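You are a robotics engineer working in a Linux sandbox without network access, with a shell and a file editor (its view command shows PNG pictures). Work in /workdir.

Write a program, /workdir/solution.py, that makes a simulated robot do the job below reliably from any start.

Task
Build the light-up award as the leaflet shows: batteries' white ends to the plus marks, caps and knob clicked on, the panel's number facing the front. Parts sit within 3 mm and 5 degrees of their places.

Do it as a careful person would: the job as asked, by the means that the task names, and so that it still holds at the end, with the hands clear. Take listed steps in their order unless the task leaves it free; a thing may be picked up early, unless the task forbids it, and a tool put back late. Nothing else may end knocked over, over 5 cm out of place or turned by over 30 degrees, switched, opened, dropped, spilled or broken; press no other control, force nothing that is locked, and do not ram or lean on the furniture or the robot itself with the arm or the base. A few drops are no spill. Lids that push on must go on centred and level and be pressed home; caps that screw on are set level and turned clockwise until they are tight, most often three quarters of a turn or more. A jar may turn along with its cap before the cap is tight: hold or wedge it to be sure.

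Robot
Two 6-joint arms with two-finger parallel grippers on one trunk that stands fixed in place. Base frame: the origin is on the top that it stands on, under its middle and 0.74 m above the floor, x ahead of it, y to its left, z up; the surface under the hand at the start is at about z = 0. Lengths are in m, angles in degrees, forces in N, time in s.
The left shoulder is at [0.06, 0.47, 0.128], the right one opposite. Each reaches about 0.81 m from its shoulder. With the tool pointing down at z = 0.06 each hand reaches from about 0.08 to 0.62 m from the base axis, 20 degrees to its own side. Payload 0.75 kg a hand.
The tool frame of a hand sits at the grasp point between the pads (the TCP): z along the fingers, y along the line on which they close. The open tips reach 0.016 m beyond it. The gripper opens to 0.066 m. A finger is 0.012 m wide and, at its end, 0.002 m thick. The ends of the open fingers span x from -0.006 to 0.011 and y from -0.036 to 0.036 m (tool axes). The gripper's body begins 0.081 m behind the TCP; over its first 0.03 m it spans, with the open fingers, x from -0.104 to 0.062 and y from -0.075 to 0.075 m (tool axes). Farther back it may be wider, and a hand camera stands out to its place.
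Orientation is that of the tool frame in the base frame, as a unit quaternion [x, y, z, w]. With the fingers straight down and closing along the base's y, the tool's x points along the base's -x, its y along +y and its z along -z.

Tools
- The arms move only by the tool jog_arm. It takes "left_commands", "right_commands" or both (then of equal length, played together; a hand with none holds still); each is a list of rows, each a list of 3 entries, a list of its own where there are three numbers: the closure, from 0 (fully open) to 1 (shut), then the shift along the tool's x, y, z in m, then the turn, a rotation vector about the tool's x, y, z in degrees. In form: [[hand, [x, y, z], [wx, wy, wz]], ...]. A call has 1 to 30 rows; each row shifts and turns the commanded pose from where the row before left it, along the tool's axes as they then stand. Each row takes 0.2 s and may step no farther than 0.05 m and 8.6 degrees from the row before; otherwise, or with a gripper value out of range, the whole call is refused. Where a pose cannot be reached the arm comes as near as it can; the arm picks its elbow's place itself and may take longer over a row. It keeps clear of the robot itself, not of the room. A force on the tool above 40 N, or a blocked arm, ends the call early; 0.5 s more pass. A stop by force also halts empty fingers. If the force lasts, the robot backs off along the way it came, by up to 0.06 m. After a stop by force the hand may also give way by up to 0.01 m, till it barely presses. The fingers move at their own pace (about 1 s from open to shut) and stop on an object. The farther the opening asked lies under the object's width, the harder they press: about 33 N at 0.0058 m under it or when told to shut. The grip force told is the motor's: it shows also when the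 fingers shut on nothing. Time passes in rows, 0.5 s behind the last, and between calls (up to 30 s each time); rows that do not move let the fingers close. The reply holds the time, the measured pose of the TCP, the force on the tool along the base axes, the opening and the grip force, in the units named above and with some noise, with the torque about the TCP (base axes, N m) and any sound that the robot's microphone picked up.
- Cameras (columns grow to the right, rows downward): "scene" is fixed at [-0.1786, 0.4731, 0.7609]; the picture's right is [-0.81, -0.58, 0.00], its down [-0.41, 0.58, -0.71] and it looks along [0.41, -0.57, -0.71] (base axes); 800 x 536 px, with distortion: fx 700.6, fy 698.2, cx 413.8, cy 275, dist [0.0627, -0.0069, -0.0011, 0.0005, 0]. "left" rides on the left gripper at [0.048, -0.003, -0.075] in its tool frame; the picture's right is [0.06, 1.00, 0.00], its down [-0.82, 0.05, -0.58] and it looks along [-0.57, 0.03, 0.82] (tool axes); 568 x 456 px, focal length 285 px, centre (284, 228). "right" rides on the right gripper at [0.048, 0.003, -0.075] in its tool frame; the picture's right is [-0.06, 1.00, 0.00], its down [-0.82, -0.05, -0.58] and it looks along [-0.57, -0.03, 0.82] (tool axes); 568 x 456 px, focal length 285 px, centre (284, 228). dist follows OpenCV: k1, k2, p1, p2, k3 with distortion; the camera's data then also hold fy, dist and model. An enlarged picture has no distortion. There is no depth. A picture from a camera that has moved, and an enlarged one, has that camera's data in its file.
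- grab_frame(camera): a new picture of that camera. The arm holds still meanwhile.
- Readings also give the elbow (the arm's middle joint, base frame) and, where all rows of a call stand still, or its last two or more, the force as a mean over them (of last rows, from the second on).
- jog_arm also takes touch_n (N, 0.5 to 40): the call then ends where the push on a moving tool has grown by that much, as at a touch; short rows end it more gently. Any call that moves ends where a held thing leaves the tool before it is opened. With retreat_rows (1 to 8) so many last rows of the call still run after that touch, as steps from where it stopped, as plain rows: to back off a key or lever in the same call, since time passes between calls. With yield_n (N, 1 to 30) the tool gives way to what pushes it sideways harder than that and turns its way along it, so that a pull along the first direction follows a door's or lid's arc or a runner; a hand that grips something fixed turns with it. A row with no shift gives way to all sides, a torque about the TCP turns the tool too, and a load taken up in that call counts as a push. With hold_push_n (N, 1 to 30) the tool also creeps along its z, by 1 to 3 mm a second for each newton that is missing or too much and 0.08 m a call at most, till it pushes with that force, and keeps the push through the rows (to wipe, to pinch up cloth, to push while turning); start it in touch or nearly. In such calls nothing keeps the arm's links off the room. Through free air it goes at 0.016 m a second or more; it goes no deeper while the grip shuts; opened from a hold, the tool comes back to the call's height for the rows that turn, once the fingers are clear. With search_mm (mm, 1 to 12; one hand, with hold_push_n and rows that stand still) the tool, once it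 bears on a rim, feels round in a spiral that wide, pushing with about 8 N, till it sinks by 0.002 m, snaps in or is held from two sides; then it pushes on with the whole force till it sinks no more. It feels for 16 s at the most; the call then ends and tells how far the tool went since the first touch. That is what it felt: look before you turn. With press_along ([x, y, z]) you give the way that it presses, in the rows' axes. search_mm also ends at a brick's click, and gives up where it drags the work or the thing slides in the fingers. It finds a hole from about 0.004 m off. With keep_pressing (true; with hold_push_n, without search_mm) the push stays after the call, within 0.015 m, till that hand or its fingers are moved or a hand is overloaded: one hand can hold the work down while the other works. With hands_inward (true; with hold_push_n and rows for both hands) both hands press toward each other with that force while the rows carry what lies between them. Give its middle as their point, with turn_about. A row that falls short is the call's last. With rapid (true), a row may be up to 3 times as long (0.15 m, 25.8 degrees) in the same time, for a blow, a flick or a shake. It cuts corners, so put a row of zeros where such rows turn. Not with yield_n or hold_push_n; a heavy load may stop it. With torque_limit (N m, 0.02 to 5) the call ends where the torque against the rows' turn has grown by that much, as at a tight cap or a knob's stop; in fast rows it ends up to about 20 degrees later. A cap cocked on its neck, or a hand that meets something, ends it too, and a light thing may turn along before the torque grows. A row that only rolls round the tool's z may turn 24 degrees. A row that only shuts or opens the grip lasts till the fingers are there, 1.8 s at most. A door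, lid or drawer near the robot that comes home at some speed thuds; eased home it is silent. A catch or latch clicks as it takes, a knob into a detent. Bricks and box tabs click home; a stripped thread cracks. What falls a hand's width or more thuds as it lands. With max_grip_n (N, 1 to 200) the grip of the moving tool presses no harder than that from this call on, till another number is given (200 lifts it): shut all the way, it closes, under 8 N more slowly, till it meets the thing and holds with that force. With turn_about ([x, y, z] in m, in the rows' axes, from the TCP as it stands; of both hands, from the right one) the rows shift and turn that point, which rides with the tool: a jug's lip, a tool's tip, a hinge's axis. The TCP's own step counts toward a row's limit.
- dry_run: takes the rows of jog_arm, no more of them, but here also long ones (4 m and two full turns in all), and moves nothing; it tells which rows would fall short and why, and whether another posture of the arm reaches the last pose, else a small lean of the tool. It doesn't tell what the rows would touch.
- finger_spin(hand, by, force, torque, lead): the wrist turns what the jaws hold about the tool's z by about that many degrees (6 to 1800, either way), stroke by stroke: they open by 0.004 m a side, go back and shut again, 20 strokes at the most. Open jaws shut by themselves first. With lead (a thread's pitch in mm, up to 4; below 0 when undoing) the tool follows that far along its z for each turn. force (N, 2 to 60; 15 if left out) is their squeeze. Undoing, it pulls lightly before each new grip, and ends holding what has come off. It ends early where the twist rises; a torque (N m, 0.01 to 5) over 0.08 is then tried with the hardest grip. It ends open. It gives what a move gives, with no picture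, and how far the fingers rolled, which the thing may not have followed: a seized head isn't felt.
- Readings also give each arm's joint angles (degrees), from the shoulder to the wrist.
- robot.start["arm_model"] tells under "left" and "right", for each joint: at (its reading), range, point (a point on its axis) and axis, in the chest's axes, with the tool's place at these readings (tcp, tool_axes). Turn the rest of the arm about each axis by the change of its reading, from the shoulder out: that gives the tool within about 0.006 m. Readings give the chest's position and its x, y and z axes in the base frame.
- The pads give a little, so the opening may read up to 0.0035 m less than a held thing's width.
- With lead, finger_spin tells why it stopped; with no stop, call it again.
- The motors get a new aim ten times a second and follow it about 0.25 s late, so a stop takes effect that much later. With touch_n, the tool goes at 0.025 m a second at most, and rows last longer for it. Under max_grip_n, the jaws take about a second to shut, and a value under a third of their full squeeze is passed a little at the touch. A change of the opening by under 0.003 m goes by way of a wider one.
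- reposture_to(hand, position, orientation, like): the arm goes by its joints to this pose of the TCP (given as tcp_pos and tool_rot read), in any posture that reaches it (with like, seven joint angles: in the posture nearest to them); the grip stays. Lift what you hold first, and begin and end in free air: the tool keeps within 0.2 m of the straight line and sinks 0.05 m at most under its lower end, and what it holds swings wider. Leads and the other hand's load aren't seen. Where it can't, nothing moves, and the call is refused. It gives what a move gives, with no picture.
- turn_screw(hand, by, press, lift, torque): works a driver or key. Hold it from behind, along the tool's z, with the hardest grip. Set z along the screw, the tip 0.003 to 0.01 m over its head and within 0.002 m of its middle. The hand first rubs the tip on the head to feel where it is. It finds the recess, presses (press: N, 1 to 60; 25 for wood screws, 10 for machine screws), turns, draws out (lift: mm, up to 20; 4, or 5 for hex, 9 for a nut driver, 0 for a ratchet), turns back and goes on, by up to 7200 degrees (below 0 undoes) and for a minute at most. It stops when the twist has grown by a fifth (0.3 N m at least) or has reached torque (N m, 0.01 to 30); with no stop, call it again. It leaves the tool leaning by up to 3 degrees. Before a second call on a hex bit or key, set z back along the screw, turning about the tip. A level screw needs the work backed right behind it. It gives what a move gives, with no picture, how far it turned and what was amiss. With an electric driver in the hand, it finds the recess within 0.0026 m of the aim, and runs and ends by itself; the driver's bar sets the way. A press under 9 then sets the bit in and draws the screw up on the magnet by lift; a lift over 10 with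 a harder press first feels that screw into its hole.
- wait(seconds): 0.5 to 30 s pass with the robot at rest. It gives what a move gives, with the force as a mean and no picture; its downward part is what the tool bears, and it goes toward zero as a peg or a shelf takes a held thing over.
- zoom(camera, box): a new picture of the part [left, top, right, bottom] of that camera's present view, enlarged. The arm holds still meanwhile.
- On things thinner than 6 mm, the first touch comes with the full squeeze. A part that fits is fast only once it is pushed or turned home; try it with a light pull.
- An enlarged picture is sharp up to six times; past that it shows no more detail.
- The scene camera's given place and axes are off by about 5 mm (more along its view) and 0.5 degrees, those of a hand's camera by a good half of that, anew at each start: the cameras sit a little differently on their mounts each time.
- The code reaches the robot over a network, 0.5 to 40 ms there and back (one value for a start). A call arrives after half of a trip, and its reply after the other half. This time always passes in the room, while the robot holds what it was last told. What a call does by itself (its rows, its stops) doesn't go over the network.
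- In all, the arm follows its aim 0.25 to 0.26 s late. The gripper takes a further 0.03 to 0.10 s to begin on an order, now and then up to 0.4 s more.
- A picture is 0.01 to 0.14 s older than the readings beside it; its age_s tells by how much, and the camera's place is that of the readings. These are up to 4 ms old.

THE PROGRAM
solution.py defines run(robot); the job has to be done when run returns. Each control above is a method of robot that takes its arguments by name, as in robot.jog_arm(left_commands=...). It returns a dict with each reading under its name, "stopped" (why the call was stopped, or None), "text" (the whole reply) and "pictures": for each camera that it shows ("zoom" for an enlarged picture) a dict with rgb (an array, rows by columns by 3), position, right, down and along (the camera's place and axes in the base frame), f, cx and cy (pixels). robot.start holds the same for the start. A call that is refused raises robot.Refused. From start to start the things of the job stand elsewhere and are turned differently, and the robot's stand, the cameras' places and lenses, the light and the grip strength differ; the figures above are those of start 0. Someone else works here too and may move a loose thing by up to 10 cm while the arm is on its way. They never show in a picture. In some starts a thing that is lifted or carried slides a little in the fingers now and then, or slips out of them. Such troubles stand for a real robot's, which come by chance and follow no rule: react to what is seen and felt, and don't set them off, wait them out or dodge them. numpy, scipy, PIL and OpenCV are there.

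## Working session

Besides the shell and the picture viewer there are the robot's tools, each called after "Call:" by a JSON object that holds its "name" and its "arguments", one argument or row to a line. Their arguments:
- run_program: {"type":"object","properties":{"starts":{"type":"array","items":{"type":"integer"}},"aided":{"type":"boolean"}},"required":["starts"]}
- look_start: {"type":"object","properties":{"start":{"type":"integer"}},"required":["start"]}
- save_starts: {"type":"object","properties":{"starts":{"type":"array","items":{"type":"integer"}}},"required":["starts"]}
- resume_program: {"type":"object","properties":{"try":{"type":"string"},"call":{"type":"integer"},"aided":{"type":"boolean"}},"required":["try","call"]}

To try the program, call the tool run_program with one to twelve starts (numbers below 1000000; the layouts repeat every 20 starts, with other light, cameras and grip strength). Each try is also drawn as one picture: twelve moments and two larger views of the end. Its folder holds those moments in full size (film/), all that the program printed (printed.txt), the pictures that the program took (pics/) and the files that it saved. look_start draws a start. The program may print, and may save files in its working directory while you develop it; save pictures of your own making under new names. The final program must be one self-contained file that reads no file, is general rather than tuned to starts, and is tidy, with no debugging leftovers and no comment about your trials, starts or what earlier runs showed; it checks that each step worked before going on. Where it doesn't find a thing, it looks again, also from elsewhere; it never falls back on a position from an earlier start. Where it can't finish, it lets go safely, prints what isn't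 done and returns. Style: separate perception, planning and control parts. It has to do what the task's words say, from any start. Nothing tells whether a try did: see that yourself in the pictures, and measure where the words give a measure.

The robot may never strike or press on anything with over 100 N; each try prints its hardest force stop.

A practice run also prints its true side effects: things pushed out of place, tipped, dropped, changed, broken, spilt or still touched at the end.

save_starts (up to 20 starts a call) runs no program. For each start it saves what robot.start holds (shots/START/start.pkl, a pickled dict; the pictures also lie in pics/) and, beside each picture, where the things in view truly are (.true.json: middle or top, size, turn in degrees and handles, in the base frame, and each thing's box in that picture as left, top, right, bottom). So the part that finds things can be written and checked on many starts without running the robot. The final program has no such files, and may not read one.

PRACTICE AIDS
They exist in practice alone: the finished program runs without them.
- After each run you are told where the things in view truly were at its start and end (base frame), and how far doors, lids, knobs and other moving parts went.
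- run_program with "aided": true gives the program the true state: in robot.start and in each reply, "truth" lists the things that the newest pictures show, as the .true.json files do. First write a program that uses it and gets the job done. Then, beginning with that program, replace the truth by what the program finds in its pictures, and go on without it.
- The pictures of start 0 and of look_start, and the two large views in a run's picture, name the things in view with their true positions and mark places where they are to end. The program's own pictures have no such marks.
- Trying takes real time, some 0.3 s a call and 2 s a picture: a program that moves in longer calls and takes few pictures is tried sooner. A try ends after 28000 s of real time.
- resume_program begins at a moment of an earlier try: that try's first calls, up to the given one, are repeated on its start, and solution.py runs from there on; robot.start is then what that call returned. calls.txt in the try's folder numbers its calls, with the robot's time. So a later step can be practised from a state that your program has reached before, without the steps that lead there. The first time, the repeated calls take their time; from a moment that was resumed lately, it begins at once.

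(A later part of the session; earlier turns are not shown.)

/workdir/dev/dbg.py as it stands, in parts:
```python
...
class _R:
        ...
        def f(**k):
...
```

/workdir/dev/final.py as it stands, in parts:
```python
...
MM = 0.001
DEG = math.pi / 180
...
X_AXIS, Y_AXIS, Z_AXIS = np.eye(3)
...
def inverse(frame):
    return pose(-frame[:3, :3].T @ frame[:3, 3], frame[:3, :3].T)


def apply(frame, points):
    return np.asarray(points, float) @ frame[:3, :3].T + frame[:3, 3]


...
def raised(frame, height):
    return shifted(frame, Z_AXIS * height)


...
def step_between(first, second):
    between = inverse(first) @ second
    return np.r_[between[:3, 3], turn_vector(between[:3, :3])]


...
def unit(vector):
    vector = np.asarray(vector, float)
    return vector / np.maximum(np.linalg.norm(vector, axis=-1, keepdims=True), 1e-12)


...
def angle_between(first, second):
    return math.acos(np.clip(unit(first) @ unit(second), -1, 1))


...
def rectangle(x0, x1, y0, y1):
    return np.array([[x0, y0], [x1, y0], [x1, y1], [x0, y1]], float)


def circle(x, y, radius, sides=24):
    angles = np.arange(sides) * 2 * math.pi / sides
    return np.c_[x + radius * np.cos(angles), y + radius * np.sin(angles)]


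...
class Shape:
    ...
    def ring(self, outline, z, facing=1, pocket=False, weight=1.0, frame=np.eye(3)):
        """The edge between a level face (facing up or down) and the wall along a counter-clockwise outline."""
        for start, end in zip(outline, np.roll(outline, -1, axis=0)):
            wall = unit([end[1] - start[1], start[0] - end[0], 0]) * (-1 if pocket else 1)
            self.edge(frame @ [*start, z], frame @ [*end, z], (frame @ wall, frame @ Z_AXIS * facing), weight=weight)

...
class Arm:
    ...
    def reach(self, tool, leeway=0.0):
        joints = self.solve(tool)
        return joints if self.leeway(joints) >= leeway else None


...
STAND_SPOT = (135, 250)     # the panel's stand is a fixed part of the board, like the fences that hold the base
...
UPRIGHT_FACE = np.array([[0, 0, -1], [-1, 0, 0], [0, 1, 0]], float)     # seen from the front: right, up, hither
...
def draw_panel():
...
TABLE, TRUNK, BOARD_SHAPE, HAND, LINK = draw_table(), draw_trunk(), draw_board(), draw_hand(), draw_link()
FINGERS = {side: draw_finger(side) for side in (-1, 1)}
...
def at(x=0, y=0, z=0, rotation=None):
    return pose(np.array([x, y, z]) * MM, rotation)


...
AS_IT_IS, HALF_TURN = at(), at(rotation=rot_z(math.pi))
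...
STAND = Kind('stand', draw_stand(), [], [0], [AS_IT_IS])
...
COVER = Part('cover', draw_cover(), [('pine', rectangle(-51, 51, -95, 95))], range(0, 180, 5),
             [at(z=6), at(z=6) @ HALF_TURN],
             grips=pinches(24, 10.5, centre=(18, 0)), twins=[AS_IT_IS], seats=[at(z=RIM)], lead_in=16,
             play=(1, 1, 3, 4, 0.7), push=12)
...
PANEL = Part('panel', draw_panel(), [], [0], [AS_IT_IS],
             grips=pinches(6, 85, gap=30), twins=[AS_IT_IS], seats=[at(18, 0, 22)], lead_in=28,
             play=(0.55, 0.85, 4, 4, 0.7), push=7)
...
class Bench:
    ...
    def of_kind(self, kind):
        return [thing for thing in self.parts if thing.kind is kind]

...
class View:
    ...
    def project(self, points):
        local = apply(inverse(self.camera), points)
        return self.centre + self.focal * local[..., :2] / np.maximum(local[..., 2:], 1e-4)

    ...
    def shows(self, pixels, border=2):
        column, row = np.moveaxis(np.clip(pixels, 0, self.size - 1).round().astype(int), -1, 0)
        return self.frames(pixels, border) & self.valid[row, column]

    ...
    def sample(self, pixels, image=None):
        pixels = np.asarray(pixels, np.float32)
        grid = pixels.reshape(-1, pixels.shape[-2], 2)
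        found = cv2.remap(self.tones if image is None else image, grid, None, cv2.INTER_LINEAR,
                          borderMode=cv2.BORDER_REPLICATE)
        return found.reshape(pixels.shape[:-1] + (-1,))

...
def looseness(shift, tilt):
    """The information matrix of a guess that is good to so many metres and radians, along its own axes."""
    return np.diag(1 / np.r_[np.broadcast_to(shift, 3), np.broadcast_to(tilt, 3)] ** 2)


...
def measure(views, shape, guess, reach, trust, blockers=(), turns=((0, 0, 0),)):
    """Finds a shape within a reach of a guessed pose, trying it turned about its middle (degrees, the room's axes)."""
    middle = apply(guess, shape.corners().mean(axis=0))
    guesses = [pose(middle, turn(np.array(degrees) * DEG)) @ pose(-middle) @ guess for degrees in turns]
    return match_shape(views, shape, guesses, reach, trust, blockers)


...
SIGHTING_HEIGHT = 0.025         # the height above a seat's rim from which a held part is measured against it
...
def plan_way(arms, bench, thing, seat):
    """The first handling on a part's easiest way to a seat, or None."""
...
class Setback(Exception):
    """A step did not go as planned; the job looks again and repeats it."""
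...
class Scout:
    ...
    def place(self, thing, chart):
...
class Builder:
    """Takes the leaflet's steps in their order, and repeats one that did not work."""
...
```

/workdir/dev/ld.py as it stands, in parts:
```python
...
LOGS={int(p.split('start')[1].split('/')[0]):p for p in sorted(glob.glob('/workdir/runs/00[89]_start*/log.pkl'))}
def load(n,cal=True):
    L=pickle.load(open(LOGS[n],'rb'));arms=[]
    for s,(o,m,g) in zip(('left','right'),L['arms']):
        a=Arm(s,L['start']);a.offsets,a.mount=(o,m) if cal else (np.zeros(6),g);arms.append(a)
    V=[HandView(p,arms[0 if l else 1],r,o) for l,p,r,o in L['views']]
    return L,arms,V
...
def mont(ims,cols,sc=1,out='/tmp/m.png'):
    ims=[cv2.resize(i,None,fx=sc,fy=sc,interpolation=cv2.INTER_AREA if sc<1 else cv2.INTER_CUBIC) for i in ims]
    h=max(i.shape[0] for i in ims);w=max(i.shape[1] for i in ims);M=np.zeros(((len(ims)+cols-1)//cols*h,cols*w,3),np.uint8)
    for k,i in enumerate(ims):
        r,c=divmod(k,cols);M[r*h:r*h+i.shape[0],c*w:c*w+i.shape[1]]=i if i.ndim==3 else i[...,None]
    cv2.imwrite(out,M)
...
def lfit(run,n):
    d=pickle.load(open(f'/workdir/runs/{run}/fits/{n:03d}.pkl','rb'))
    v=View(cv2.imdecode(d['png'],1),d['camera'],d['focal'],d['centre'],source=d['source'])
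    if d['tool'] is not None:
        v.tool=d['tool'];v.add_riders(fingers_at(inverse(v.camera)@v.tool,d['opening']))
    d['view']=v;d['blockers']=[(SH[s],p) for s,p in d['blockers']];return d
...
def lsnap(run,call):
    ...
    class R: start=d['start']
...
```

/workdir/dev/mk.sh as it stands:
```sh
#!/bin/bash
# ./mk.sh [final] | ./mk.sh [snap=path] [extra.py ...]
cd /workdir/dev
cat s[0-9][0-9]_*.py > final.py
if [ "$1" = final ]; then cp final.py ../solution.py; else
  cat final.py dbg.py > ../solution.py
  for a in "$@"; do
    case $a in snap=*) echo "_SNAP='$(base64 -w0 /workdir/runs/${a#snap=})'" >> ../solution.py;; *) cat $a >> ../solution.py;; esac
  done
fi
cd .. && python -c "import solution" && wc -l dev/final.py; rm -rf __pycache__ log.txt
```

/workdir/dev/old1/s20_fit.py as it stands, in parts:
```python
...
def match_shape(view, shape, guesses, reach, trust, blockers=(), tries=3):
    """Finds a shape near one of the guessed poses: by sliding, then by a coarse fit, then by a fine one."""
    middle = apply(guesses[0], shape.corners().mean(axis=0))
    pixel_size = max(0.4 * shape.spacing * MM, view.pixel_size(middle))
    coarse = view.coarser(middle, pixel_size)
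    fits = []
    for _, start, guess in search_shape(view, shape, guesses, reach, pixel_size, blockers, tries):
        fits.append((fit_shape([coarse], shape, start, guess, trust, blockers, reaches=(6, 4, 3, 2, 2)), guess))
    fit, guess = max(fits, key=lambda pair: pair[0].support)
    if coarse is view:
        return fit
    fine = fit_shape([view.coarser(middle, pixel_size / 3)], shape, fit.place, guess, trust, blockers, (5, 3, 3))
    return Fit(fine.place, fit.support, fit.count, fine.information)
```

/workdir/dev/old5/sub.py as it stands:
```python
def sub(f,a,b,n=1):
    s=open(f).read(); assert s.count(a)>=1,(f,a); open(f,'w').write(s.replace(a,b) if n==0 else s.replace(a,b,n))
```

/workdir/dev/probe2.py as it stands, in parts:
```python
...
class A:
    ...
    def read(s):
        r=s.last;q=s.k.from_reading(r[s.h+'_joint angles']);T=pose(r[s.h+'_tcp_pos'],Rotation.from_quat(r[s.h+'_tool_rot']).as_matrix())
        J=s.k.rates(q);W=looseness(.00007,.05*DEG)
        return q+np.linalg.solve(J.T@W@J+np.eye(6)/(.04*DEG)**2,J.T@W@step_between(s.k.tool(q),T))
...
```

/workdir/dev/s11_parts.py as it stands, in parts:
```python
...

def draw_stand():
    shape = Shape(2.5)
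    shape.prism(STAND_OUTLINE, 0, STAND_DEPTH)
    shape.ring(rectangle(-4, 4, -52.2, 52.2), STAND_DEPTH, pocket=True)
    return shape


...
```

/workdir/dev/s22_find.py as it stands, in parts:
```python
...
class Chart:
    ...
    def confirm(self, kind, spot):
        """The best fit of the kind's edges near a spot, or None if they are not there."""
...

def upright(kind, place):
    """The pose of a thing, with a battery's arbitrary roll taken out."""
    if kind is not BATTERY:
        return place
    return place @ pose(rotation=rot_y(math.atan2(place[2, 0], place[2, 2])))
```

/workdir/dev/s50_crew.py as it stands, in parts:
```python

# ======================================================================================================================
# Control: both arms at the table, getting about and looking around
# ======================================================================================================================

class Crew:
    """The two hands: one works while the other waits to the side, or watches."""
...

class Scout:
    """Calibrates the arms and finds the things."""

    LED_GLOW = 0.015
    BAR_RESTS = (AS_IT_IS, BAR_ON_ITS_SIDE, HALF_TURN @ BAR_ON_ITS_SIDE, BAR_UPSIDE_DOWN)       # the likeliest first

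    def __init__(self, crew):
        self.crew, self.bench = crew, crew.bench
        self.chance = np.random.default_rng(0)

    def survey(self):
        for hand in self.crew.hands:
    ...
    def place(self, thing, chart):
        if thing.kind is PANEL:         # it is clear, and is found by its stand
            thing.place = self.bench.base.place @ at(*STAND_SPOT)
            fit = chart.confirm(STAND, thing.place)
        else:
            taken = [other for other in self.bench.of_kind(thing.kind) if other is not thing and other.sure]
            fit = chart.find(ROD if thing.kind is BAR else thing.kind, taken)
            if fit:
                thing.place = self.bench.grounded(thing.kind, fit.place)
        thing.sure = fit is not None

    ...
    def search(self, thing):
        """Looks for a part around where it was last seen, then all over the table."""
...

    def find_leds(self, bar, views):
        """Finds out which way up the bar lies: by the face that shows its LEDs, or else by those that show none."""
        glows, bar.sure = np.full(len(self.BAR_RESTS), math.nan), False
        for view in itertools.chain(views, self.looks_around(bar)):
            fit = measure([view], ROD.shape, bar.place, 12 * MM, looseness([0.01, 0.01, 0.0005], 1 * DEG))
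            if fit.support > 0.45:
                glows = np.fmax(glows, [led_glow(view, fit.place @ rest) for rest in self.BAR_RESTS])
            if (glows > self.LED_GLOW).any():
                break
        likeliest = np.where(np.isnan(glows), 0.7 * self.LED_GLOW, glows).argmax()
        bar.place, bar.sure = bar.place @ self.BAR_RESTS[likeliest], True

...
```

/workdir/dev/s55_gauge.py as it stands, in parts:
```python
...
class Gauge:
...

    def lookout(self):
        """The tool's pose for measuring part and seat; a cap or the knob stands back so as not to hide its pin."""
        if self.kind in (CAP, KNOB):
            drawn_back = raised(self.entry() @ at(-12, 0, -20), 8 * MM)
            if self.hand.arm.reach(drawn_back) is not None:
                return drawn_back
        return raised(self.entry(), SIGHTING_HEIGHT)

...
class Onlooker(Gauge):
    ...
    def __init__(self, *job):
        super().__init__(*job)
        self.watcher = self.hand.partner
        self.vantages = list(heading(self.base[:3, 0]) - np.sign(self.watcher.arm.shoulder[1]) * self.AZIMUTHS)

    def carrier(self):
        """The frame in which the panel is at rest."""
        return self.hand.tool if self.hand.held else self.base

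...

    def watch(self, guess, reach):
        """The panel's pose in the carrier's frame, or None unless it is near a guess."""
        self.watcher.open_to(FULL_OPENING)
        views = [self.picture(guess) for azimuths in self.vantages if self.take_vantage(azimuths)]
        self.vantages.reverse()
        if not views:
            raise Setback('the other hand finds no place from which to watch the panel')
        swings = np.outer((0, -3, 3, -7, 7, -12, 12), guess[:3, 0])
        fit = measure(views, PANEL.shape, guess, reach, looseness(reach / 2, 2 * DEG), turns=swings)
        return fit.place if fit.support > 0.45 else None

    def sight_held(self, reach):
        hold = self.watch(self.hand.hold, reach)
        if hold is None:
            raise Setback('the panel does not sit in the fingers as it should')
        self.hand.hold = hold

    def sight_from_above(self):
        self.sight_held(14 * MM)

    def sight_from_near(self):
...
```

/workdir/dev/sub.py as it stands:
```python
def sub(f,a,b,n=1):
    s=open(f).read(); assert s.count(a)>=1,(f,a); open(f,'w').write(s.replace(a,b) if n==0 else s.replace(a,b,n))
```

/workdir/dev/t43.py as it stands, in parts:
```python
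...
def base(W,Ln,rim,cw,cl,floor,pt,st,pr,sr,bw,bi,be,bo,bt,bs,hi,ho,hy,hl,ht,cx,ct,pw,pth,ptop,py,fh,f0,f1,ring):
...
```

View /tmp/m.png

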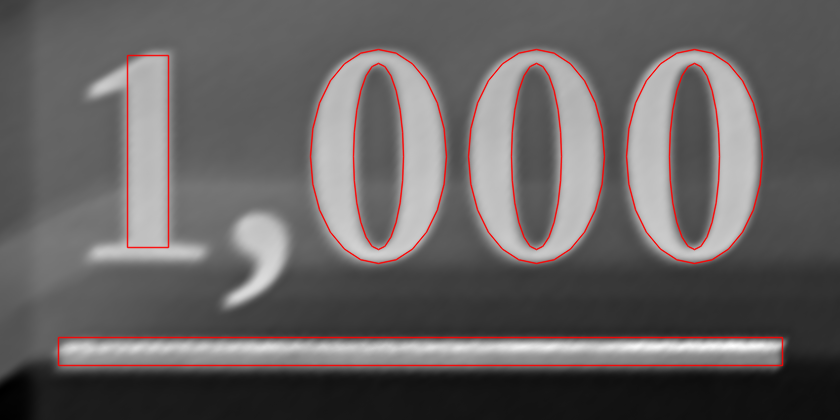

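```bash
cd /workdir/dev && cat > pn.py <<'E'
from ld import *
import re,sys
def numbered(w=1.0):
    shape,face=draw_panel(),UPRIGHT_FACE
    for x,size in itertools.product((-4.2,11.6,27.4),((6.8,10.7),(2.5,9.3))):
        shape.ring(circle(0,0,1,16)*size+[x,56.4],3.1,frame=face,weight=w)
    shape.ring(rectangle(-29.3,-25.2,47.3,66.5),3.1,frame=face,weight=w)
    return shape
def sightings(run):
    t=open(f'/workdir/runs/{run}/log.txt').read()
    G={}
    for c,n in re.findall(r'\[(\d+)\]   fit#(\d+) panel',t): G.setdefault(c,[]).append(int(n))
    for c,ns in G.items():
        views=[]
        for n in ns:
            d=lfit(run,n)
            dc=next(x for x in (lfit(run,k) for k in range(ns[0]-1,ns[0]-6,-1)) if x['shape']=='cover' and len(x['png'])==len(d['png']))
            v=dc['view'];cam=inverse(v.camera)
            v.riders+= [(s,cam@p) for s,p in dc['blockers'] if s in (HAND,LINK,FINGERS[1],FINGERS[-1])]+[(COVER.shape,cam@dc['place'])]
            v.camera=d['camera'];views.append(v)
        yield ns[0],views,d
E
cat > t113.py <<'E'
from pn import *
U=np.r_[[MM]*3,[DEG]*3]
shapes=[PANEL.shape,numbered(1.0)]
for p in sorted(glob.glob('/workdir/runs/%s_start*/log.txt'%sys.argv[1])):
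    run=p.split('/')[3]
    for n,views,d in sightings(run):
        g=d['guess'];sw=np.outer((0,-3,3,-7,7,-12,12),g[:3,0])
        fits=[measure(views,s,g,d['reach'],d['trust'],turns=sw) for s in shapes]
        flip=measure(views,shapes[1],fits[1].place@HALF_TURN,4*MM,looseness(2*MM,2*DEG))
        print(run[-3:],n,'old %.2f new %.2f flip %.2f'%(fits[0].support,fits[1].support,flip.support),'foot new-old',(step_between(fits[0].place,fits[1].place)/U).round(1),flush=True)
E
(timeout 570 python t113.py 046 > /tmp/a.txt &  timeout 570 python t113.py 039 > /tmp/b.txt; wait); cat /tmp/a.txt; awk '{print $4,$6,$8}' /tmp/b.txt | tr '\n' ';'
```

```text
218 78 old 0.68 new 0.57 flip 0.47 foot new-old [-0.  0.  0. -0.  0. -0.]
218 82 old 0.69 new 0.62 flip 0.53 foot new-old [-0.   0.2  0.1  0.1  0.  -0. ]
218 86 old 0.64 new 0.58 flip 0.49 foot new-old [-0.1 -0.1  0.  -0.   0.  -0. ]
218 90 old 0.61 new 0.57 flip 0.45 foot new-old [-0.1  0.   0.   0.   0.   0. ]
219 72 old 0.43 new 0.39 flip 0.36 foot new-old [-0.6 -0.3  0.6  0.8  0.2  0.8]
219 76 old 0.47 new 0.41 flip 0.39 foot new-old [-0.5 -4.2  1.1  1.4  0.9  0.5]
219 80 old 0.65 new 0.55 flip 0.46 foot new-old [-0. -0. -0. -0.  0. -0.]
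219 84 old 0.69 new 0.57 flip 0.41 foot new-old [-0. -0.  0. -0. -0.  0.]
219 88 old 0.68 new 0.58 flip 0.47 foot new-old [-0. -0.  0.  0. -0.  0.]
219 92 old 0.61 new 0.52 flip 0.41 foot new-old [-0.1 -0.1  0.  -0.1  0.  -0. ]
219 96 old 0.60 new 0.55 flip 0.42 foot new-old [-0.1 -0.1  0.  -0.1  0.  -0. ]
220 79 old 0.60 new 0.48 flip 0.43 foot new-old [-0.  -0.1  0.  -0.  -0.   0. ]
220 83 old 0.65 new 0.54 flip 0.48 foot new-old [-0. -0.  0. -0. -0.  0.]
220 87 old 0.59 new 0.47 flip 0.42 foot new-old [-0.1 -0.1 -0.  -0.1  0.   0. ]
220 91 old 0.60 new 0.53 flip 0.41 foot new-old [-0.1 -0.1  0.  -0.1  0.  -0. ]
221 88 old 0.67 new 0.56 flip 0.48 foot new-old [-0.  0.  0. -0.  0. -0.]
221 92 old 0.69 new 0.62 flip 0.51 foot new-old [-0.   0.   0.1 -0.   0.  -0. ]
221 96 old 0.68 new 0.62 flip 0.49 foot new-old [-0.1 -0.   0.  -0.   0.   0. ]
221 100 old 0.63 new 0.57 flip 0.51 foot new-old [-0.1  0.   0.   0.   0.  -0. ]
222 73 old 0.61 new 0.49 flip 0.45 foot new-old [-0. -0.  0. -0.  0. -0.]
222 77 old 0.67 new 0.56 flip 0.49 foot new-old [-0. -0.  0. -0. -0.  0.]
222 81 old 0.61 new 0.51 flip 0.45 foot new-old [-0.1 -0.1 -0.  -0.1  0.   0. ]
222 85 old 0.62 new 0.56 flip 0.42 foot new-old [-0.1 -0.1  0.  -0.1  0.  -0. ]
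223 79 old 0.62 new 0.50 flip 0.43 foot new-old [-0. -0.  0. -0. -0.  0.]
223 83 old 0.67 new 0.55 flip 0.48 foot new-old [-0. -0.  0. -0. -0.  0.]
223 87 old 0.62 new 0.50 flip 0.43 foot new-old [-0.1 -0.1 -0.  -0.   0.   0. ]
223 91 old 0.64 new 0.57 flip 0.42 foot new-old [-0.1 -0.1  0.  -0.1  0.1 -0. ]
224 73 old 0.64 new 0.52 flip 0.46 foot new-old [-0.  -0.1  0.  -0.  -0.   0. ]
224 77 old 0.66 new 0.55 flip 0.48 foot new-old [-0. -0.  0. -0. -0.  0.]
224 81 old 0.61 new 0.49 flip 0.44 foot new-old [-0.4 -0.6 -0.  -0.4  0.1  0.2]
224 85 old 0.63 new 0.57 flip 0.42 foot new-old [-0.1 -0.1  0.  -0.1  0.  -0. ]
225 72 old 0.62 new 0.49 flip 0.45 foot new-old [-0. -0.  0. -0. -0. -0.]
225 76 old 0.65 new 0.55 flip 0.50 foot new-old [-0.  -0.1 -0.  -0.  -0.   0. ]
225 80 old 0.58 new 0.48 flip 0.41 foot new-old [-0.1 -0.1 -0.  -0.1  0.   0. ]
225 84 old 0.61 new 0.55 flip 0.42 foot new-old [-0.1 -0.1  0.  -0.1  0.  -0. ]
227 70 old 0.61 new 0.50 flip 0.44 foot new-old [-0. -0.  0. -0. -0.  0.]
227 74 old 0.63 new 0.53 flip 0.48 foot new-old [-0. -0. -0. -0. -0.  0.]
227 78 old 0.61 new 0.50 flip 0.43 foot new-old [-0.1 -0.1  0.  -0.   0.   0. ]
227 82 old 0.65 new 0.58 flip 0.41 foot new-old [-0.1 -0.1  0.  -0.   0.  -0. ]
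246 84 old 0.67 new 0.56 flip 0.49 foot new-old [-0. -0.  0. -0. -0. -0.]
246 88 old 0.69 new 0.61 flip 0.54 foot new-old [-0.  0.  0. -0.  0.  0.]
246 92 old 0.64 new 0.59 flip 0.48 foot new-old [-0.1 -0.   0.  -0.   0.   0. ]
246 96 old 0.62 new 0.58 flip 0.50 foot new-old [-0.1 -0.   0.  -0.   0.   0. ]
252 84 old 0.63 new 0.51 flip 0.45 foot new-old [-0. -0.  0. -0. -0. -0.]
252 88 old 0.66 new 0.57 flip 0.52 foot new-old [-0.  0.  0.  0. -0.  0.]
252 92 old 0.59 new 0.52 flip 0.47 foot new-old [-0.  -0.2  0.  -0.1  0.  -0. ]
252 96 old 0.61 new 0.56 flip 0.47 foot new-old [-0. -0.  0. -0.  0. -0.]
268 92 old 0.69 new 0.56 flip 0.52 foot new-old [-0.  0.  0.  0. -0. -0.]
268 96 old 0.70 new 0.59 flip 0.51 foot new-old [-0.  0.  0. -0. -0.  0.]
268 100 old 0.63 new 0.54 flip 0.48 foot new-old [-0.1 -0.   0.  -0.   0.  -0. ]
268 104 old 0.61 new 0.56 flip 0.51 foot new-old [-0.1 -0.   0.  -0.   0.  -0. ]
0.63 0.51 0.45;0.67 0.56 0.50;0.59 0.50 0.43;0.62 0.58 0.43;0.69 0.58 0.51;0.70 0.62 0.51;0.70 0.63 0.51;0.67 0.61 0.49;0.59 0.47 0.43;0.65 0.54 0.48;0.66 0.51 0.46;0.55 0.46 0.41;0.61 0.50 0.42;0.62 0.55 0.42;0.66 0.54 0.49;0.70 0.59 0.52;0.58 0.50 0.45;0.61 0.56 0.46;0.64 0.56 0.47;0.66 0.57 0.49;0.65 0.55 0.47;0.68 0.62 0.52;0.62 0.58 0.46;0.60 0.56 0.48;0.66 0.56 0.49;0.70 0.63 0.54;0.63 0.58 0.47;0.63 0.59 0.46;0.69 0.58 0.49;0.68 0.60 0.52;0.62 0.55 0.49;0.62 0.59 0.49;0.67 0.55 0.49;0.63 0.54 0.49;0.54 0.49 0.48;0.60 0.56 0.46;0.66 0.54 0.46;0.68 0.59 0.50;0.70 0.63 0.51;0.67 0.59 0.49;0.63 0.50 0.46;0.65 0.53 0.48;0.57 0.48 0.41;0.59 0.54 0.41;0.65 0.54 0.47;0.67 0.59 0.51;0.63 0.56 0.47;0.65 0.59 0.46;0.64 0.51 0.45;0.67 0.55 0.48;0.61 0.47 0.41;0.59 0.53 0.41;
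```

```bash
cd /workdir/dev && cat > t114.py <<'E'
from ld import *
def engraved(x, z):
    one = (np.abs(x + 27.3) < 2) & (np.abs(z - 56.4) < 10.5)
    zeros = [(np.hypot((x - centre) / 6.8, (z - 56.4) / 10.7) < 1) & (np.hypot((x - centre) / 2.5, (z - 56.4) / 9.3) > 1)
             for centre in (-4.2, 11.6, 27.4)]
    return np.any([one] + zeros, axis=0)
def legibility(view, place, out=None):
    x, z = np.meshgrid(np.arange(-42, 42, 0.5), np.arange(33, 80, 0.5))
    pixels = view.project(apply(place, np.dstack([np.full_like(x, -3.1), -x, z]) * MM))
    if view.shows(pixels).mean() < 0.95: return math.nan
    face=view.sample(pixels).mean(axis=2)
    if out is not None: out.append(face[::-1])
    slopes = [cv2.Sobel(cv2.GaussianBlur(image.astype(np.float32), (0, 0), 1.5), -1, 1, 0) for image in (face, engraved(x, z)[22:-22, 8:-8])]
    return np.abs(cv2.matchTemplate(*slopes, cv2.TM_CCOEFF_NORMED)).max()
if __name__=='__main__':
  ims=[]
  for n in sorted(LOGS):
    L,arms,V=load(n);place=L['base']@at(*STAND_SPOT,2);R=[]
    for v in V:
        o=[];a,b=legibility(v,place,o),legibility(v,place@HALF_TURN)
        if a==a: R.append((a,b,unit(v.eye-apply(place,[0,0,.056]))@-place[:3,0],o[0]))
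    print(n,' '.join('%.2f/%.2f(%.1f)'%r[:3] for r in R))
    if R: f=max(R,key=lambda r:max(r[:2]))[3];ims.append(((f-f.min())/np.ptp(f)*255).astype(np.uint8))
  mont(ims,5,1.5)
E
python t114.py
```

```text
100 0.75/0.18(0.4) 0.87/0.32(0.4) 0.88/0.27(0.5) 0.89/0.32(0.6) 0.78/0.42(0.5) 0.70/0.40(0.5) 0.18/0.06(0.2) 0.04/0.02(0.0) 0.30/0.16(0.4)
101 0.56/0.18(0.5) 0.88/0.24(0.6) 0.87/0.24(0.6) 0.87/0.20(0.7) 0.89/0.18(0.7) 0.87/0.50(0.7) 0.89/0.44(0.6) 0.48/0.33(0.5) 0.17/0.11(0.2) 0.04/0.02(0.0) 0.26/0.16(0.4)
103 0.80/0.15(0.6) 0.54/0.18(0.4) 0.86/0.21(0.4) 0.89/0.24(0.6) 0.74/0.41(0.5) 0.88/0.44(0.4) 0.39/nan(0.2) 0.81/0.45(0.5) 0.27/0.14(0.2) 0.04/0.02(0.0) 0.45/0.23(0.4)
104 0.74/0.15(0.4) 0.85/0.26(0.4) 0.89/0.35(0.5) 0.89/0.41(0.6) 0.86/0.47(0.5) 0.81/0.44(0.5) 0.23/0.11(0.2) 0.04/0.02(0.0) 0.38/0.20(0.4)
106 0.83/0.20(0.5) 0.85/0.16(0.5) 0.89/0.27(0.6) 0.88/0.23(0.6) 0.87/0.24(0.7) 0.87/0.21(0.8) 0.87/0.40(0.7) 0.86/0.48(0.5) 0.30/0.15(0.2) 0.05/0.02(0.0) 0.55/0.30(0.4)
108 0.82/0.24(0.7) 0.85/0.17(0.5) 0.89/0.22(0.6) 0.86/0.19(0.6) 0.86/0.19(0.7) 0.86/0.33(0.7) 0.85/0.48(0.5) 0.58/0.33(0.4) 0.64/0.36(0.3)
109 0.90/0.24(0.8) 0.86/0.27(0.7) 0.88/0.21(0.6) 0.85/0.37(0.5) 0.86/0.41(0.6) 0.83/0.37(0.7) 0.69/0.39(0.5) 0.49/0.27(0.4) 0.79/0.49(0.6) 0.50/0.27(0.3)
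112 0.89/0.21(0.7) 0.87/0.25(0.6) 0.88/0.24(0.5) 0.89/0.22(0.5) 0.87/0.41(0.4) 0.86/0.40(0.5) 0.78/0.43(0.5) 0.89/0.47(0.4) 0.28/0.16(0.4)
115 0.85/0.20(0.6) 0.81/0.13(0.4) 0.87/0.39(0.4) 0.87/0.37(0.6) 0.75/0.43(0.5) 0.69/0.38(0.5) 0.85/0.48(0.5) 0.27/0.10(0.2) 0.03/0.02(0.0) 0.51/0.27(0.4)
117 0.80/0.24(0.6) 0.79/0.16(0.4) 0.86/0.31(0.4) 0.74/0.23(0.6) 0.57/0.33(0.5) 0.64/0.39(0.5) 0.29/0.12(0.2) 0.39/0.18(0.4)
118 0.83/0.18(0.5) 0.89/0.24(0.6) 0.90/0.24(0.6) 0.90/0.22(0.7) 0.89/0.22(0.7) 0.91/0.42(0.7) 0.80/0.45(0.5) 0.22/0.11(0.2) 0.03/0.02(0.0) 0.39/0.20(0.4)
```

```bash
cd /workdir/dev && python - <<'E'
from sub import sub
sub('s11_parts.py','''def draw_stand():''','''def engraved(x, z):
    """Whether points of the panel's face, as seen from the front, belong to the digits of its number, 1,000."""
    def oval(centre, half_width, half_height):
        return np.hypot((x - centre) / half_width, (z - 56.4) / half_height) < 1

    one = (np.abs(x + 27.3) < 2) & (np.abs(z - 56.4) < 10.5)
    return np.any([one] + [oval(centre, 6.8, 10.7) & ~oval(centre, 2.5, 9.3) for centre in (-4.2, 11.6, 27.4)], axis=0)


def draw_stand():''')
sub('s22_find.py','''def upright(kind, place):''','''def legibility(view, place):
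    """How well a view shows the number of a panel at a pose, reading the right way round, from 0 to 1."""
    x, z = np.meshgrid(np.arange(-42, 42, 0.5), np.arange(35, 82, 0.5))
    pixels = view.project(apply(place, np.dstack([x, z, np.full_like(x, 3.1)]) @ UPRIGHT_FACE.T * MM))
    if view.shows(pixels).mean() < 0.95:
        return 0.0
    face, digits = view.sample(pixels).mean(axis=2), engraved(x, z)[18:-26, 8:-8].astype(np.float32)
    slopes = [cv2.Sobel(cv2.GaussianBlur(image, (0, 0), 1.5), -1, 1, 0) for image in (face, digits)]
    return np.abs(cv2.matchTemplate(*slopes, cv2.TM_CCOEFF_NORMED)).max()


def upright(kind, place):''')
sub('s50_crew.py','''        self.chance = np.random.default_rng(0)
''','''        self.chance = np.random.default_rng(0)
        self.best_read = np.array([0.6, 0.0])       # the panel's number, facing the front and facing the back
''')
sub('s50_crew.py','''            thing.place = self.bench.base.place @ at(*STAND_SPOT)
            fit = chart.confirm(STAND, thing.place)
''','''            stand = self.bench.base.place @ at(*STAND_SPOT)
            fit = chart.confirm(STAND, stand)
            thing.place = self.read_number(stand, chart.views)
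''')
sub('s50_crew.py','''    def find_leds(self, bar, views):''','''    def read_number(self, stand, views):
        """The panel's pose in its stand, that way round in which its number has been read best."""
        ways = stand, stand @ HALF_TURN
        self.best_read = np.maximum(self.best_read, [max(legibility(view, way) for view in views) for way in ways])
        return ways[self.best_read.argmax()]

    def find_leds(self, bar, views):''')
sub('s50_crew.py','''class Scout:''','''# ======================================================================================================================
# Perception at work: looking around for the things
# ======================================================================================================================

class Scout:''')
sub('s50_crew.py','''# Control: both arms at the table, getting about and looking around''','''# Control: both arms at the table''')
sub('s55_gauge.py','''        self.watcher = self.hand.partner
''','''        self.watcher, self.seen = self.hand.partner, False
''')
sub('s55_gauge.py','''    def carrier(self):''','''    def lookout(self):
        """Until the panel has been seen, it is kept higher: it may have slid down in the fingers."""
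        usual = super().lookout()
        higher = raised(usual, SIGHTING_HEIGHT)
        return usual if self.seen or self.hand.arm.reach(higher) is None else higher

    def carrier(self):''')
sub('s55_gauge.py','''    def watch(self, guess, reach):
        """The panel's pose in the carrier's frame, or None unless it is near a guess."""''','''    def watch(self, guess, reach, slides=(0,)):
        """The panel's pose in the carrier's frame, or None unless it is near a guess, or has slid so many mm from it."""''')
sub('s55_gauge.py','''        fit = measure(views, PANEL.shape, guess, reach, looseness(reach / 2, 2 * DEG), turns=swings)
        return fit.place if fit.support > 0.45 else None

    def sight_held(self, reach):
        hold = self.watch(self.hand.hold, reach)
        if hold is None:
            raise Setback('the panel does not sit in the fingers as it should')
        self.hand.hold = hold

    def sight_from_above(self):
        self.sight_held(14 * MM)
''','''        fits = []
        for slide in slides:
            if not any(fit.support > 0.57 for fit in fits):
                fits.append(measure(views, PANEL.shape, guess @ at(z=-slide), reach, looseness(reach / 2, 2 * DEG),
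                                    turns=swings))
        fit = max(fits, key=lambda fit: fit.support)
        return fit.place if fit.support > 0.45 else None

    def sight_held(self, *leeway):
        hold = self.watch(self.hand.hold, *leeway)
        if hold is None:
            raise Setback('the panel does not sit in the fingers as it should')
        self.hand.hold, self.seen = hold, True

    def sight_from_above(self):
        self.sight_held(14 * MM, (0, 18, 36))
''')
E
./mk.sh final && python lint.py; cat > t115.py <<'E'
from pn import *
U=np.r_[[MM]*3,[DEG]*3]
for n in sorted(LOGS):
    L,arms,V=load(n);s=L['base']@at(*STAND_SPOT)
    print(n,['%.2f'%max(legibility(v,w) for v in V) for w in (s,s@HALF_TURN)],end='; ')
print()
for n,views,d in list(sightings('046_start219'))[:2]:
    g=d['guess'];sw=np.outer((0,-3,3,-7,7,-12,12),g[:3,0])
    for sl in (0,18,36):
        t=time.time();f=measure(views,PANEL.shape,g@at(z=-sl),d['reach'],d['trust'],turns=sw)
        print(n,sl,'%.2f'%f.support,(step_between(g,f.place)/U).round(1),'%.1fs'%(time.time()-t))
for p in sorted(glob.glob('/workdir/runs/046_start*/log.txt')+glob.glob('/workdir/runs/039_start*/log.txt')):
    run=p.split('/')[3];c=re.search(r'\[(\d+)\] INSTALL panel',open(p).read())[1]
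    b=lsnap(run,int(c));t=b.bench.of_kind(PANEL)[0];out=[]
    for flip in (AS_IT_IS,HALF_TURN):
        t.place=t.place@flip
        h=plan_way({a:0 for a in b.crew.arms},b.bench,t,b.bench.base.place@PANEL.seats[0])
        if h is None: out.append('NONE');continue
        tool=h.goal@h.grip.holding
        out.append('%s tilt %.0f cost %.1f higher ok %s'%(h.arm.side,angle_between(tool[:3,2],-Z_AXIS)/DEG,h.cost,[h.arm.reach(raised(tool,z*MM)) is not None for z in (68,78)]))
    print(run,(b.bench.base.place[:2,3]).round(2),' | '.join(out))
E
python t115.py
```

```text
2473 dev/final.py
unused def run 2466
long 2145 121
100 ['0.89', '0.42']; 101 ['0.89', '0.50']; 103 ['0.89', '0.45']; 104 ['0.89', '0.47']; 106 ['0.89', '0.48']; 108 ['0.89', '0.48']; 109 ['0.90', '0.49']; 112 ['0.89', '0.47']; 115 ['0.87', '0.48']; 117 ['0.86', '0.39']; 118 ['0.91', '0.45']; 
72 0 0.43 [ -2.9  -8.5 -15.6  -0.8   0.4  -0.6] 0.2s
72 18 0.46 [  7.2  -1.9 -27.2  -1.7  -3.7  -1.3] 0.2s
72 36 0.54 [  7.7  -1.2 -27.4  -1.5  -3.8  -1.1] 0.2s
76 0 0.47 [ -3.   -9.4 -16.2  -4.   -0.3   0.1] 0.2s
76 18 0.48 [ -3.1  -9.6 -16.4  -4.2  -0.3   0.2] 0.2s
76 36 0.52 [  7.   -1.  -27.4  -1.1  -3.1  -1.2] 0.2s
039_start205 [ 0.25 -0.  ] left tilt 0 cost 0.1 higher ok [True, True] | left tilt 0 cost 0.1 higher ok [True, True]
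039_start206 [ 0.36 -0.1 ] left tilt 35 cost 3.4 higher ok [True, False] | NONE
039_start207 [ 0.26 -0.  ] left tilt 0 cost 0.2 higher ok [True, True] | left tilt 0 cost 0.2 higher ok [True, True]
039_start208 [0.36 0.  ] left tilt 10 cost 0.5 higher ok [True, False] | left tilt 10 cost 0.6 higher ok [True, False]
039_start210 [ 0.36 -0.1 ] left tilt 35 cost 3.4 higher ok [True, False] | NONE
039_start211 [ 0.35 -0.1 ] left tilt 35 cost 3.3 higher ok [True, True] | NONE
039_start212 [0.3 0.1] left tilt 0 cost 0.0 higher ok [True, True] | left tilt 0 cost 0.0 higher ok [True, True]
039_start213 [0.31 0.1 ] left tilt 0 cost 0.1 higher ok [True, True] | left tilt 0 cost 0.1 higher ok [True, True]
039_start214 [ 0.36 -0.1 ] left tilt 35 cost 3.3 higher ok [True, False] | NONE
039_start215 [ 0.26 -0.  ] left tilt 0 cost 0.2 higher ok [True, True] | left tilt 0 cost 0.2 higher ok [True, True]
039_start216 [ 0.31 -0.1 ] left tilt 28 cost 2.2 higher ok [True, True] | NONE
039_start217 [ 0.26 -0.  ] left tilt 0 cost 0.1 higher ok [True, True] | left tilt 0 cost 0.1 higher ok [True, True]
046_start218 [ 0.35 -0.1 ] left tilt 35 cost 3.2 higher ok [True, True] | NONE
046_start219 [0.26 0.  ] left tilt 0 cost 0.1 higher ok [True, True] | left tilt 0 cost 0.1 higher ok [True, True]
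046_start220 [0.25 0.  ] left tilt 0 cost 0.1 higher ok [True, True] | left tilt 0 cost 0.1 higher ok [True, True]
046_start221 [ 0.35 -0.1 ] left tilt 35 cost 3.2 higher ok [True, True] | NONE
046_start222 [ 0.26 -0.  ] left tilt 0 cost 0.2 higher ok [True, True] | left tilt 0 cost 0.2 higher ok [True, True]
046_start223 [ 0.26 -0.  ] left tilt 0 cost 0.2 higher ok [True, True] | left tilt 0 cost 0.2 higher ok [True, True]
046_start224 [ 0.25 -0.  ] left tilt 0 cost 0.1 higher ok [True, True] | left tilt 0 cost 0.1 higher ok [True, True]
046_start225 [ 0.26 -0.  ] left tilt 0 cost 0.1 higher ok [True, True] | left tilt 0 cost 0.1 higher ok [True, True]
046_start227 [ 0.26 -0.  ] left tilt 0 cost 0.2 higher ok [True, True] | left tilt 0 cost 0.2 higher ok [True, True]
046_start246 [ 0.36 -0.1 ] left tilt 35 cost 3.4 higher ok [True, False] | NONE
046_start252 [0.3 0.1] left tilt 0 cost 0.0 higher ok [True, True] | left tilt 0 cost 0.0 higher ok [True, True]
046_start268 [0.36 0.  ] left tilt 10 cost 0.5 higher ok [True, False] | left tilt 10 cost 0.5 higher ok [True, False]
```

```bash
cd /workdir/dev && python - <<'E'
from sub import sub
sub('s55_gauge.py','''        """Until the panel has been seen, it is kept higher: it may have slid down in the fingers."""
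        usual = super().lookout()
        higher = raised(usual, SIGHTING_HEIGHT)
        return usual if self.seen or self.hand.arm.reach(higher) is None else higher
''','''        """Until the panel has been seen, it is kept higher if the arm can do that: it may have slid in the fingers."""
        usual = super().lookout()
        higher = [] if self.seen else [raised(usual, extra * MM) for extra in (25, 20, 15, 10)]
        return next((tool for tool in higher if self.hand.arm.reach(tool, 1 * DEG) is not None), usual)
''')
sub('s55_gauge.py','''        """The panel's pose in the carrier's frame, or None unless it is near a guess, or has slid so many mm from it."""''',
'''        """The panel's pose in the carrier's frame, or None unless it is near a guess, or so many mm below it."""''')
sub('s55_gauge.py','''        fits = []
        for slide in slides:
            if not any(fit.support > 0.57 for fit in fits):
                fits.append(measure(views, PANEL.shape, guess @ at(z=-slide), reach, looseness(reach / 2, 2 * DEG),
                                    turns=swings))
        fit = max(fits, key=lambda fit: fit.support)
''','''        fit = max((measure(views, PANEL.shape, guess @ at(z=-slide), reach, looseness(reach / 2, 2 * DEG), turns=swings)
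                   for slide in slides), key=lambda fit: fit.support)
''')
sub('s55_gauge.py','''    def sight_held(self, *leeway):
        hold = self.watch(self.hand.hold, *leeway)
''','''    def sight_held(self, reach, slides=(0,)):
        hold = self.watch(self.hand.hold, reach, slides)
''')
sub('s55_gauge.py','(0, 18, 36))','(0, 13, 26, 39))')
E
./mk.sh final && python lint.py; cat > t116.py <<'E'
from pn import *
U=np.r_[[MM]*3,[DEG]*3]
for p in sorted(sum((glob.glob('/workdir/runs/%s_start*/log.txt'%a) for a in sys.argv[1:]),[])):
    run=p.split('/')[3]
    try: S=list(itertools.islice(sightings(run),1))
    except Exception as e: print(run,'ERR',e);continue
    for n,views,d in S:
        g=d['guess'];sw=np.outer((0,-3,3,-7,7,-12,12),g[:3,0])
        F=[measure(views,PANEL.shape,g@at(z=-sl),d['reach'],d['trust'],turns=sw) for sl in (0,13,26,39)]
        best=max(F,key=lambda f:f.support)
        off=[np.linalg.norm(step_between(F[0].place,f.place)[:3])/MM for f in F]
        wrong=max([f.support for f,o in zip(F,off) if o>2.5],default=0)
        # a guess 27 mm too high, as after a slide
        g2=F[0].place@at(z=27)
        b2=max((measure(views,PANEL.shape,g2@at(z=-sl),d['reach'],d['trust'],turns=sw) for sl in (0,13,26,39)),key=lambda f:f.support)
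        print(run[-3:],'right %.2f wrong %.2f bestoff %.1f | slid %.2f off %.1f'%(F[0].support,wrong,np.linalg.norm(step_between(F[0].place,best.place)[:3])/MM,b2.support,np.linalg.norm(step_between(F[0].place,b2.place)[:3])/MM),flush=True)
E
(timeout 560 python t116.py 046 037 034 > /tmp/a.txt &  timeout 560 python t116.py 039 036 032 > /tmp/b.txt; wait); cat /tmp/a.txt /tmp/b.txt | paste - - 
```

```text
2469 dev/final.py
unused def run 2462
172 right 0.63 wrong 0.45 bestoff 0.0 | slid 0.63 off 0.0	173 right 0.63 wrong 0.46 bestoff 0.0 | slid 0.63 off 0.0
174 right 0.66 wrong 0.48 bestoff 0.0 | slid 0.66 off 0.0	175 right 0.60 wrong 0.43 bestoff 0.0 | slid 0.61 off 0.0
176 right 0.65 wrong 0.48 bestoff 0.0 | slid 0.65 off 0.0	177 right 0.61 wrong 0.44 bestoff 0.0 | slid 0.61 off 0.0
178 right 0.67 wrong 0.49 bestoff 0.0 | slid 0.67 off 0.1	179 right 0.63 wrong 0.45 bestoff 0.0 | slid 0.63 off 0.0
180 right 0.59 wrong 0.44 bestoff 0.0 | slid 0.58 off 0.0	181 right 0.63 wrong 0.48 bestoff 0.0 | slid 0.64 off 0.0
183 right 0.60 wrong 0.45 bestoff 0.0 | slid 0.60 off 0.0	186 right 0.68 wrong 0.51 bestoff 0.0 | slid 0.68 off 0.0
191 right 0.66 wrong 0.50 bestoff 0.0 | slid 0.66 off 0.0	195 right 0.62 wrong 0.45 bestoff 0.0 | slid 0.63 off 0.0
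196 right 0.63 wrong 0.49 bestoff 0.0 | slid 0.63 off 0.0	197 right 0.62 wrong 0.45 bestoff 0.0 | slid 0.63 off 0.0
198 right 0.68 wrong 0.48 bestoff 0.0 | slid 0.68 off 0.0	199 right 0.66 wrong 0.47 bestoff 0.0 | slid 0.66 off 0.0
200 right 0.56 wrong 0.44 bestoff 0.0 | slid 0.56 off 0.0	201 right 0.65 wrong 0.47 bestoff 0.0 | slid 0.65 off 0.0
202 right 0.59 wrong 0.45 bestoff 0.0 | slid 0.59 off 0.0	203 right 0.61 wrong 0.46 bestoff 0.0 | slid 0.62 off 0.0
218 right 0.68 wrong 0.55 bestoff 0.0 | slid 0.68 off 0.0	219 right 0.43 wrong 0.54 bestoff 17.7 | slid 0.44 off 7.8
220 right 0.60 wrong 0.45 bestoff 0.0 | slid 0.60 off 0.0	221 right 0.67 wrong 0.47 bestoff 0.0 | slid 0.67 off 0.0
222 right 0.61 wrong 0.44 bestoff 0.0 | slid 0.61 off 0.0	223 right 0.62 wrong 0.45 bestoff 0.0 | slid 0.62 off 0.0
224 right 0.64 wrong 0.45 bestoff 0.0 | slid 0.64 off 0.0	225 right 0.62 wrong 0.44 bestoff 0.0 | slid 0.62 off 0.0
227 right 0.61 wrong 0.44 bestoff 0.0 | slid 0.61 off 0.0	246 right 0.67 wrong 0.48 bestoff 0.0 | slid 0.67 off 0.0
252 right 0.63 wrong 0.46 bestoff 0.0 | slid 0.63 off 0.0	268 right 0.69 wrong 0.51 bestoff 0.0 | slid 0.69 off 0.0
160 right 0.64 wrong 0.43 bestoff 0.0 | slid 0.65 off 0.0	161 right 0.68 wrong 0.50 bestoff 0.0 | slid 0.68 off 0.0
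162 right 0.64 wrong 0.45 bestoff 0.0 | slid 0.64 off 0.0	163 right 0.63 wrong 0.54 bestoff 0.0 | slid 0.63 off 0.0
165 right 0.64 wrong 0.46 bestoff 0.0 | slid 0.64 off 0.0	166 right 0.67 wrong 0.49 bestoff 0.0 | slid 0.67 off 0.0
167 right 0.61 wrong 0.44 bestoff 0.0 | slid 0.61 off 0.0	168 right 0.66 wrong 0.49 bestoff 0.0 | slid 0.66 off 0.0
169 right 0.64 wrong 0.47 bestoff 0.0 | slid 0.64 off 0.0	170 right 0.68 wrong 0.51 bestoff 0.0 | slid 0.68 off 0.0
171 right 0.61 wrong 0.50 bestoff 0.0 | slid 0.61 off 0.0	184 right 0.61 wrong 0.46 bestoff 0.0 | slid 0.61 off 0.0
185 right 0.65 wrong 0.53 bestoff 0.0 | slid 0.65 off 0.0	186 right 0.68 wrong 0.50 bestoff 0.0 | slid 0.68 off 0.0
187 right 0.65 wrong 0.46 bestoff 0.0 | slid 0.65 off 0.0	188 right 0.65 wrong 0.48 bestoff 0.0 | slid 0.65 off 0.0
189 right 0.61 wrong 0.46 bestoff 0.0 | slid 0.61 off 0.0	190 right 0.65 wrong 0.48 bestoff 0.0 | slid 0.65 off 0.0
191 right 0.67 wrong 0.48 bestoff 0.0 | slid 0.67 off 0.0	192 right 0.66 wrong 0.46 bestoff 0.0 | slid 0.66 off 0.0
193 right 0.65 wrong 0.45 bestoff 0.0 | slid 0.65 off 0.0	194 right 0.66 wrong 0.47 bestoff 0.0 | slid 0.66 off 0.0
205 right 0.63 wrong 0.43 bestoff 0.0 | slid 0.63 off 0.0	206 right 0.69 wrong 0.48 bestoff 0.0 | slid 0.69 off 0.0
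207 right 0.59 wrong 0.45 bestoff 0.0 | slid 0.59 off 0.0	208 right 0.66 wrong 0.49 bestoff 0.0 | slid 0.66 off 0.0
210 right 0.64 wrong 0.51 bestoff 0.0 | slid 0.64 off 0.0	211 right 0.66 wrong 0.48 bestoff 0.0 | slid 0.67 off 0.0
212 right 0.69 wrong 0.55 bestoff 0.0 | slid 0.69 off 0.0	213 right 0.67 wrong 0.47 bestoff 0.0 | slid 0.67 off 0.0
214 right 0.66 wrong 0.51 bestoff 0.0 | slid 0.66 off 0.0	215 right 0.63 wrong 0.45 bestoff 0.0 | slid 0.63 off 0.0
216 right 0.65 wrong 0.49 bestoff 0.0 | slid 0.66 off 0.0	217 right 0.64 wrong 0.44 bestoff 0.0 | slid 0.64 off 0.0
```

```bash
cd /workdir/dev && cat > e10.py <<'E'

# ---- test: the panel hangs 30 mm lower in the fingers than believed
_pick=Builder.pick
def _pk(b,hand,thing):
    if thing.kind is PANEL and not _S.get('slid'):
        _S['slid']=1;real=thing.place;thing.place=raised(real,0.030);L('INJECT slide')
        _pick(b,hand,thing);thing.place=real;hand.taken_at=raised(hand.taken_at,0)
    else: _pick(b,hand,thing)
Builder.pick=_pk
E
./mk.sh e10.py
```

```text
2469 dev/final.py
```

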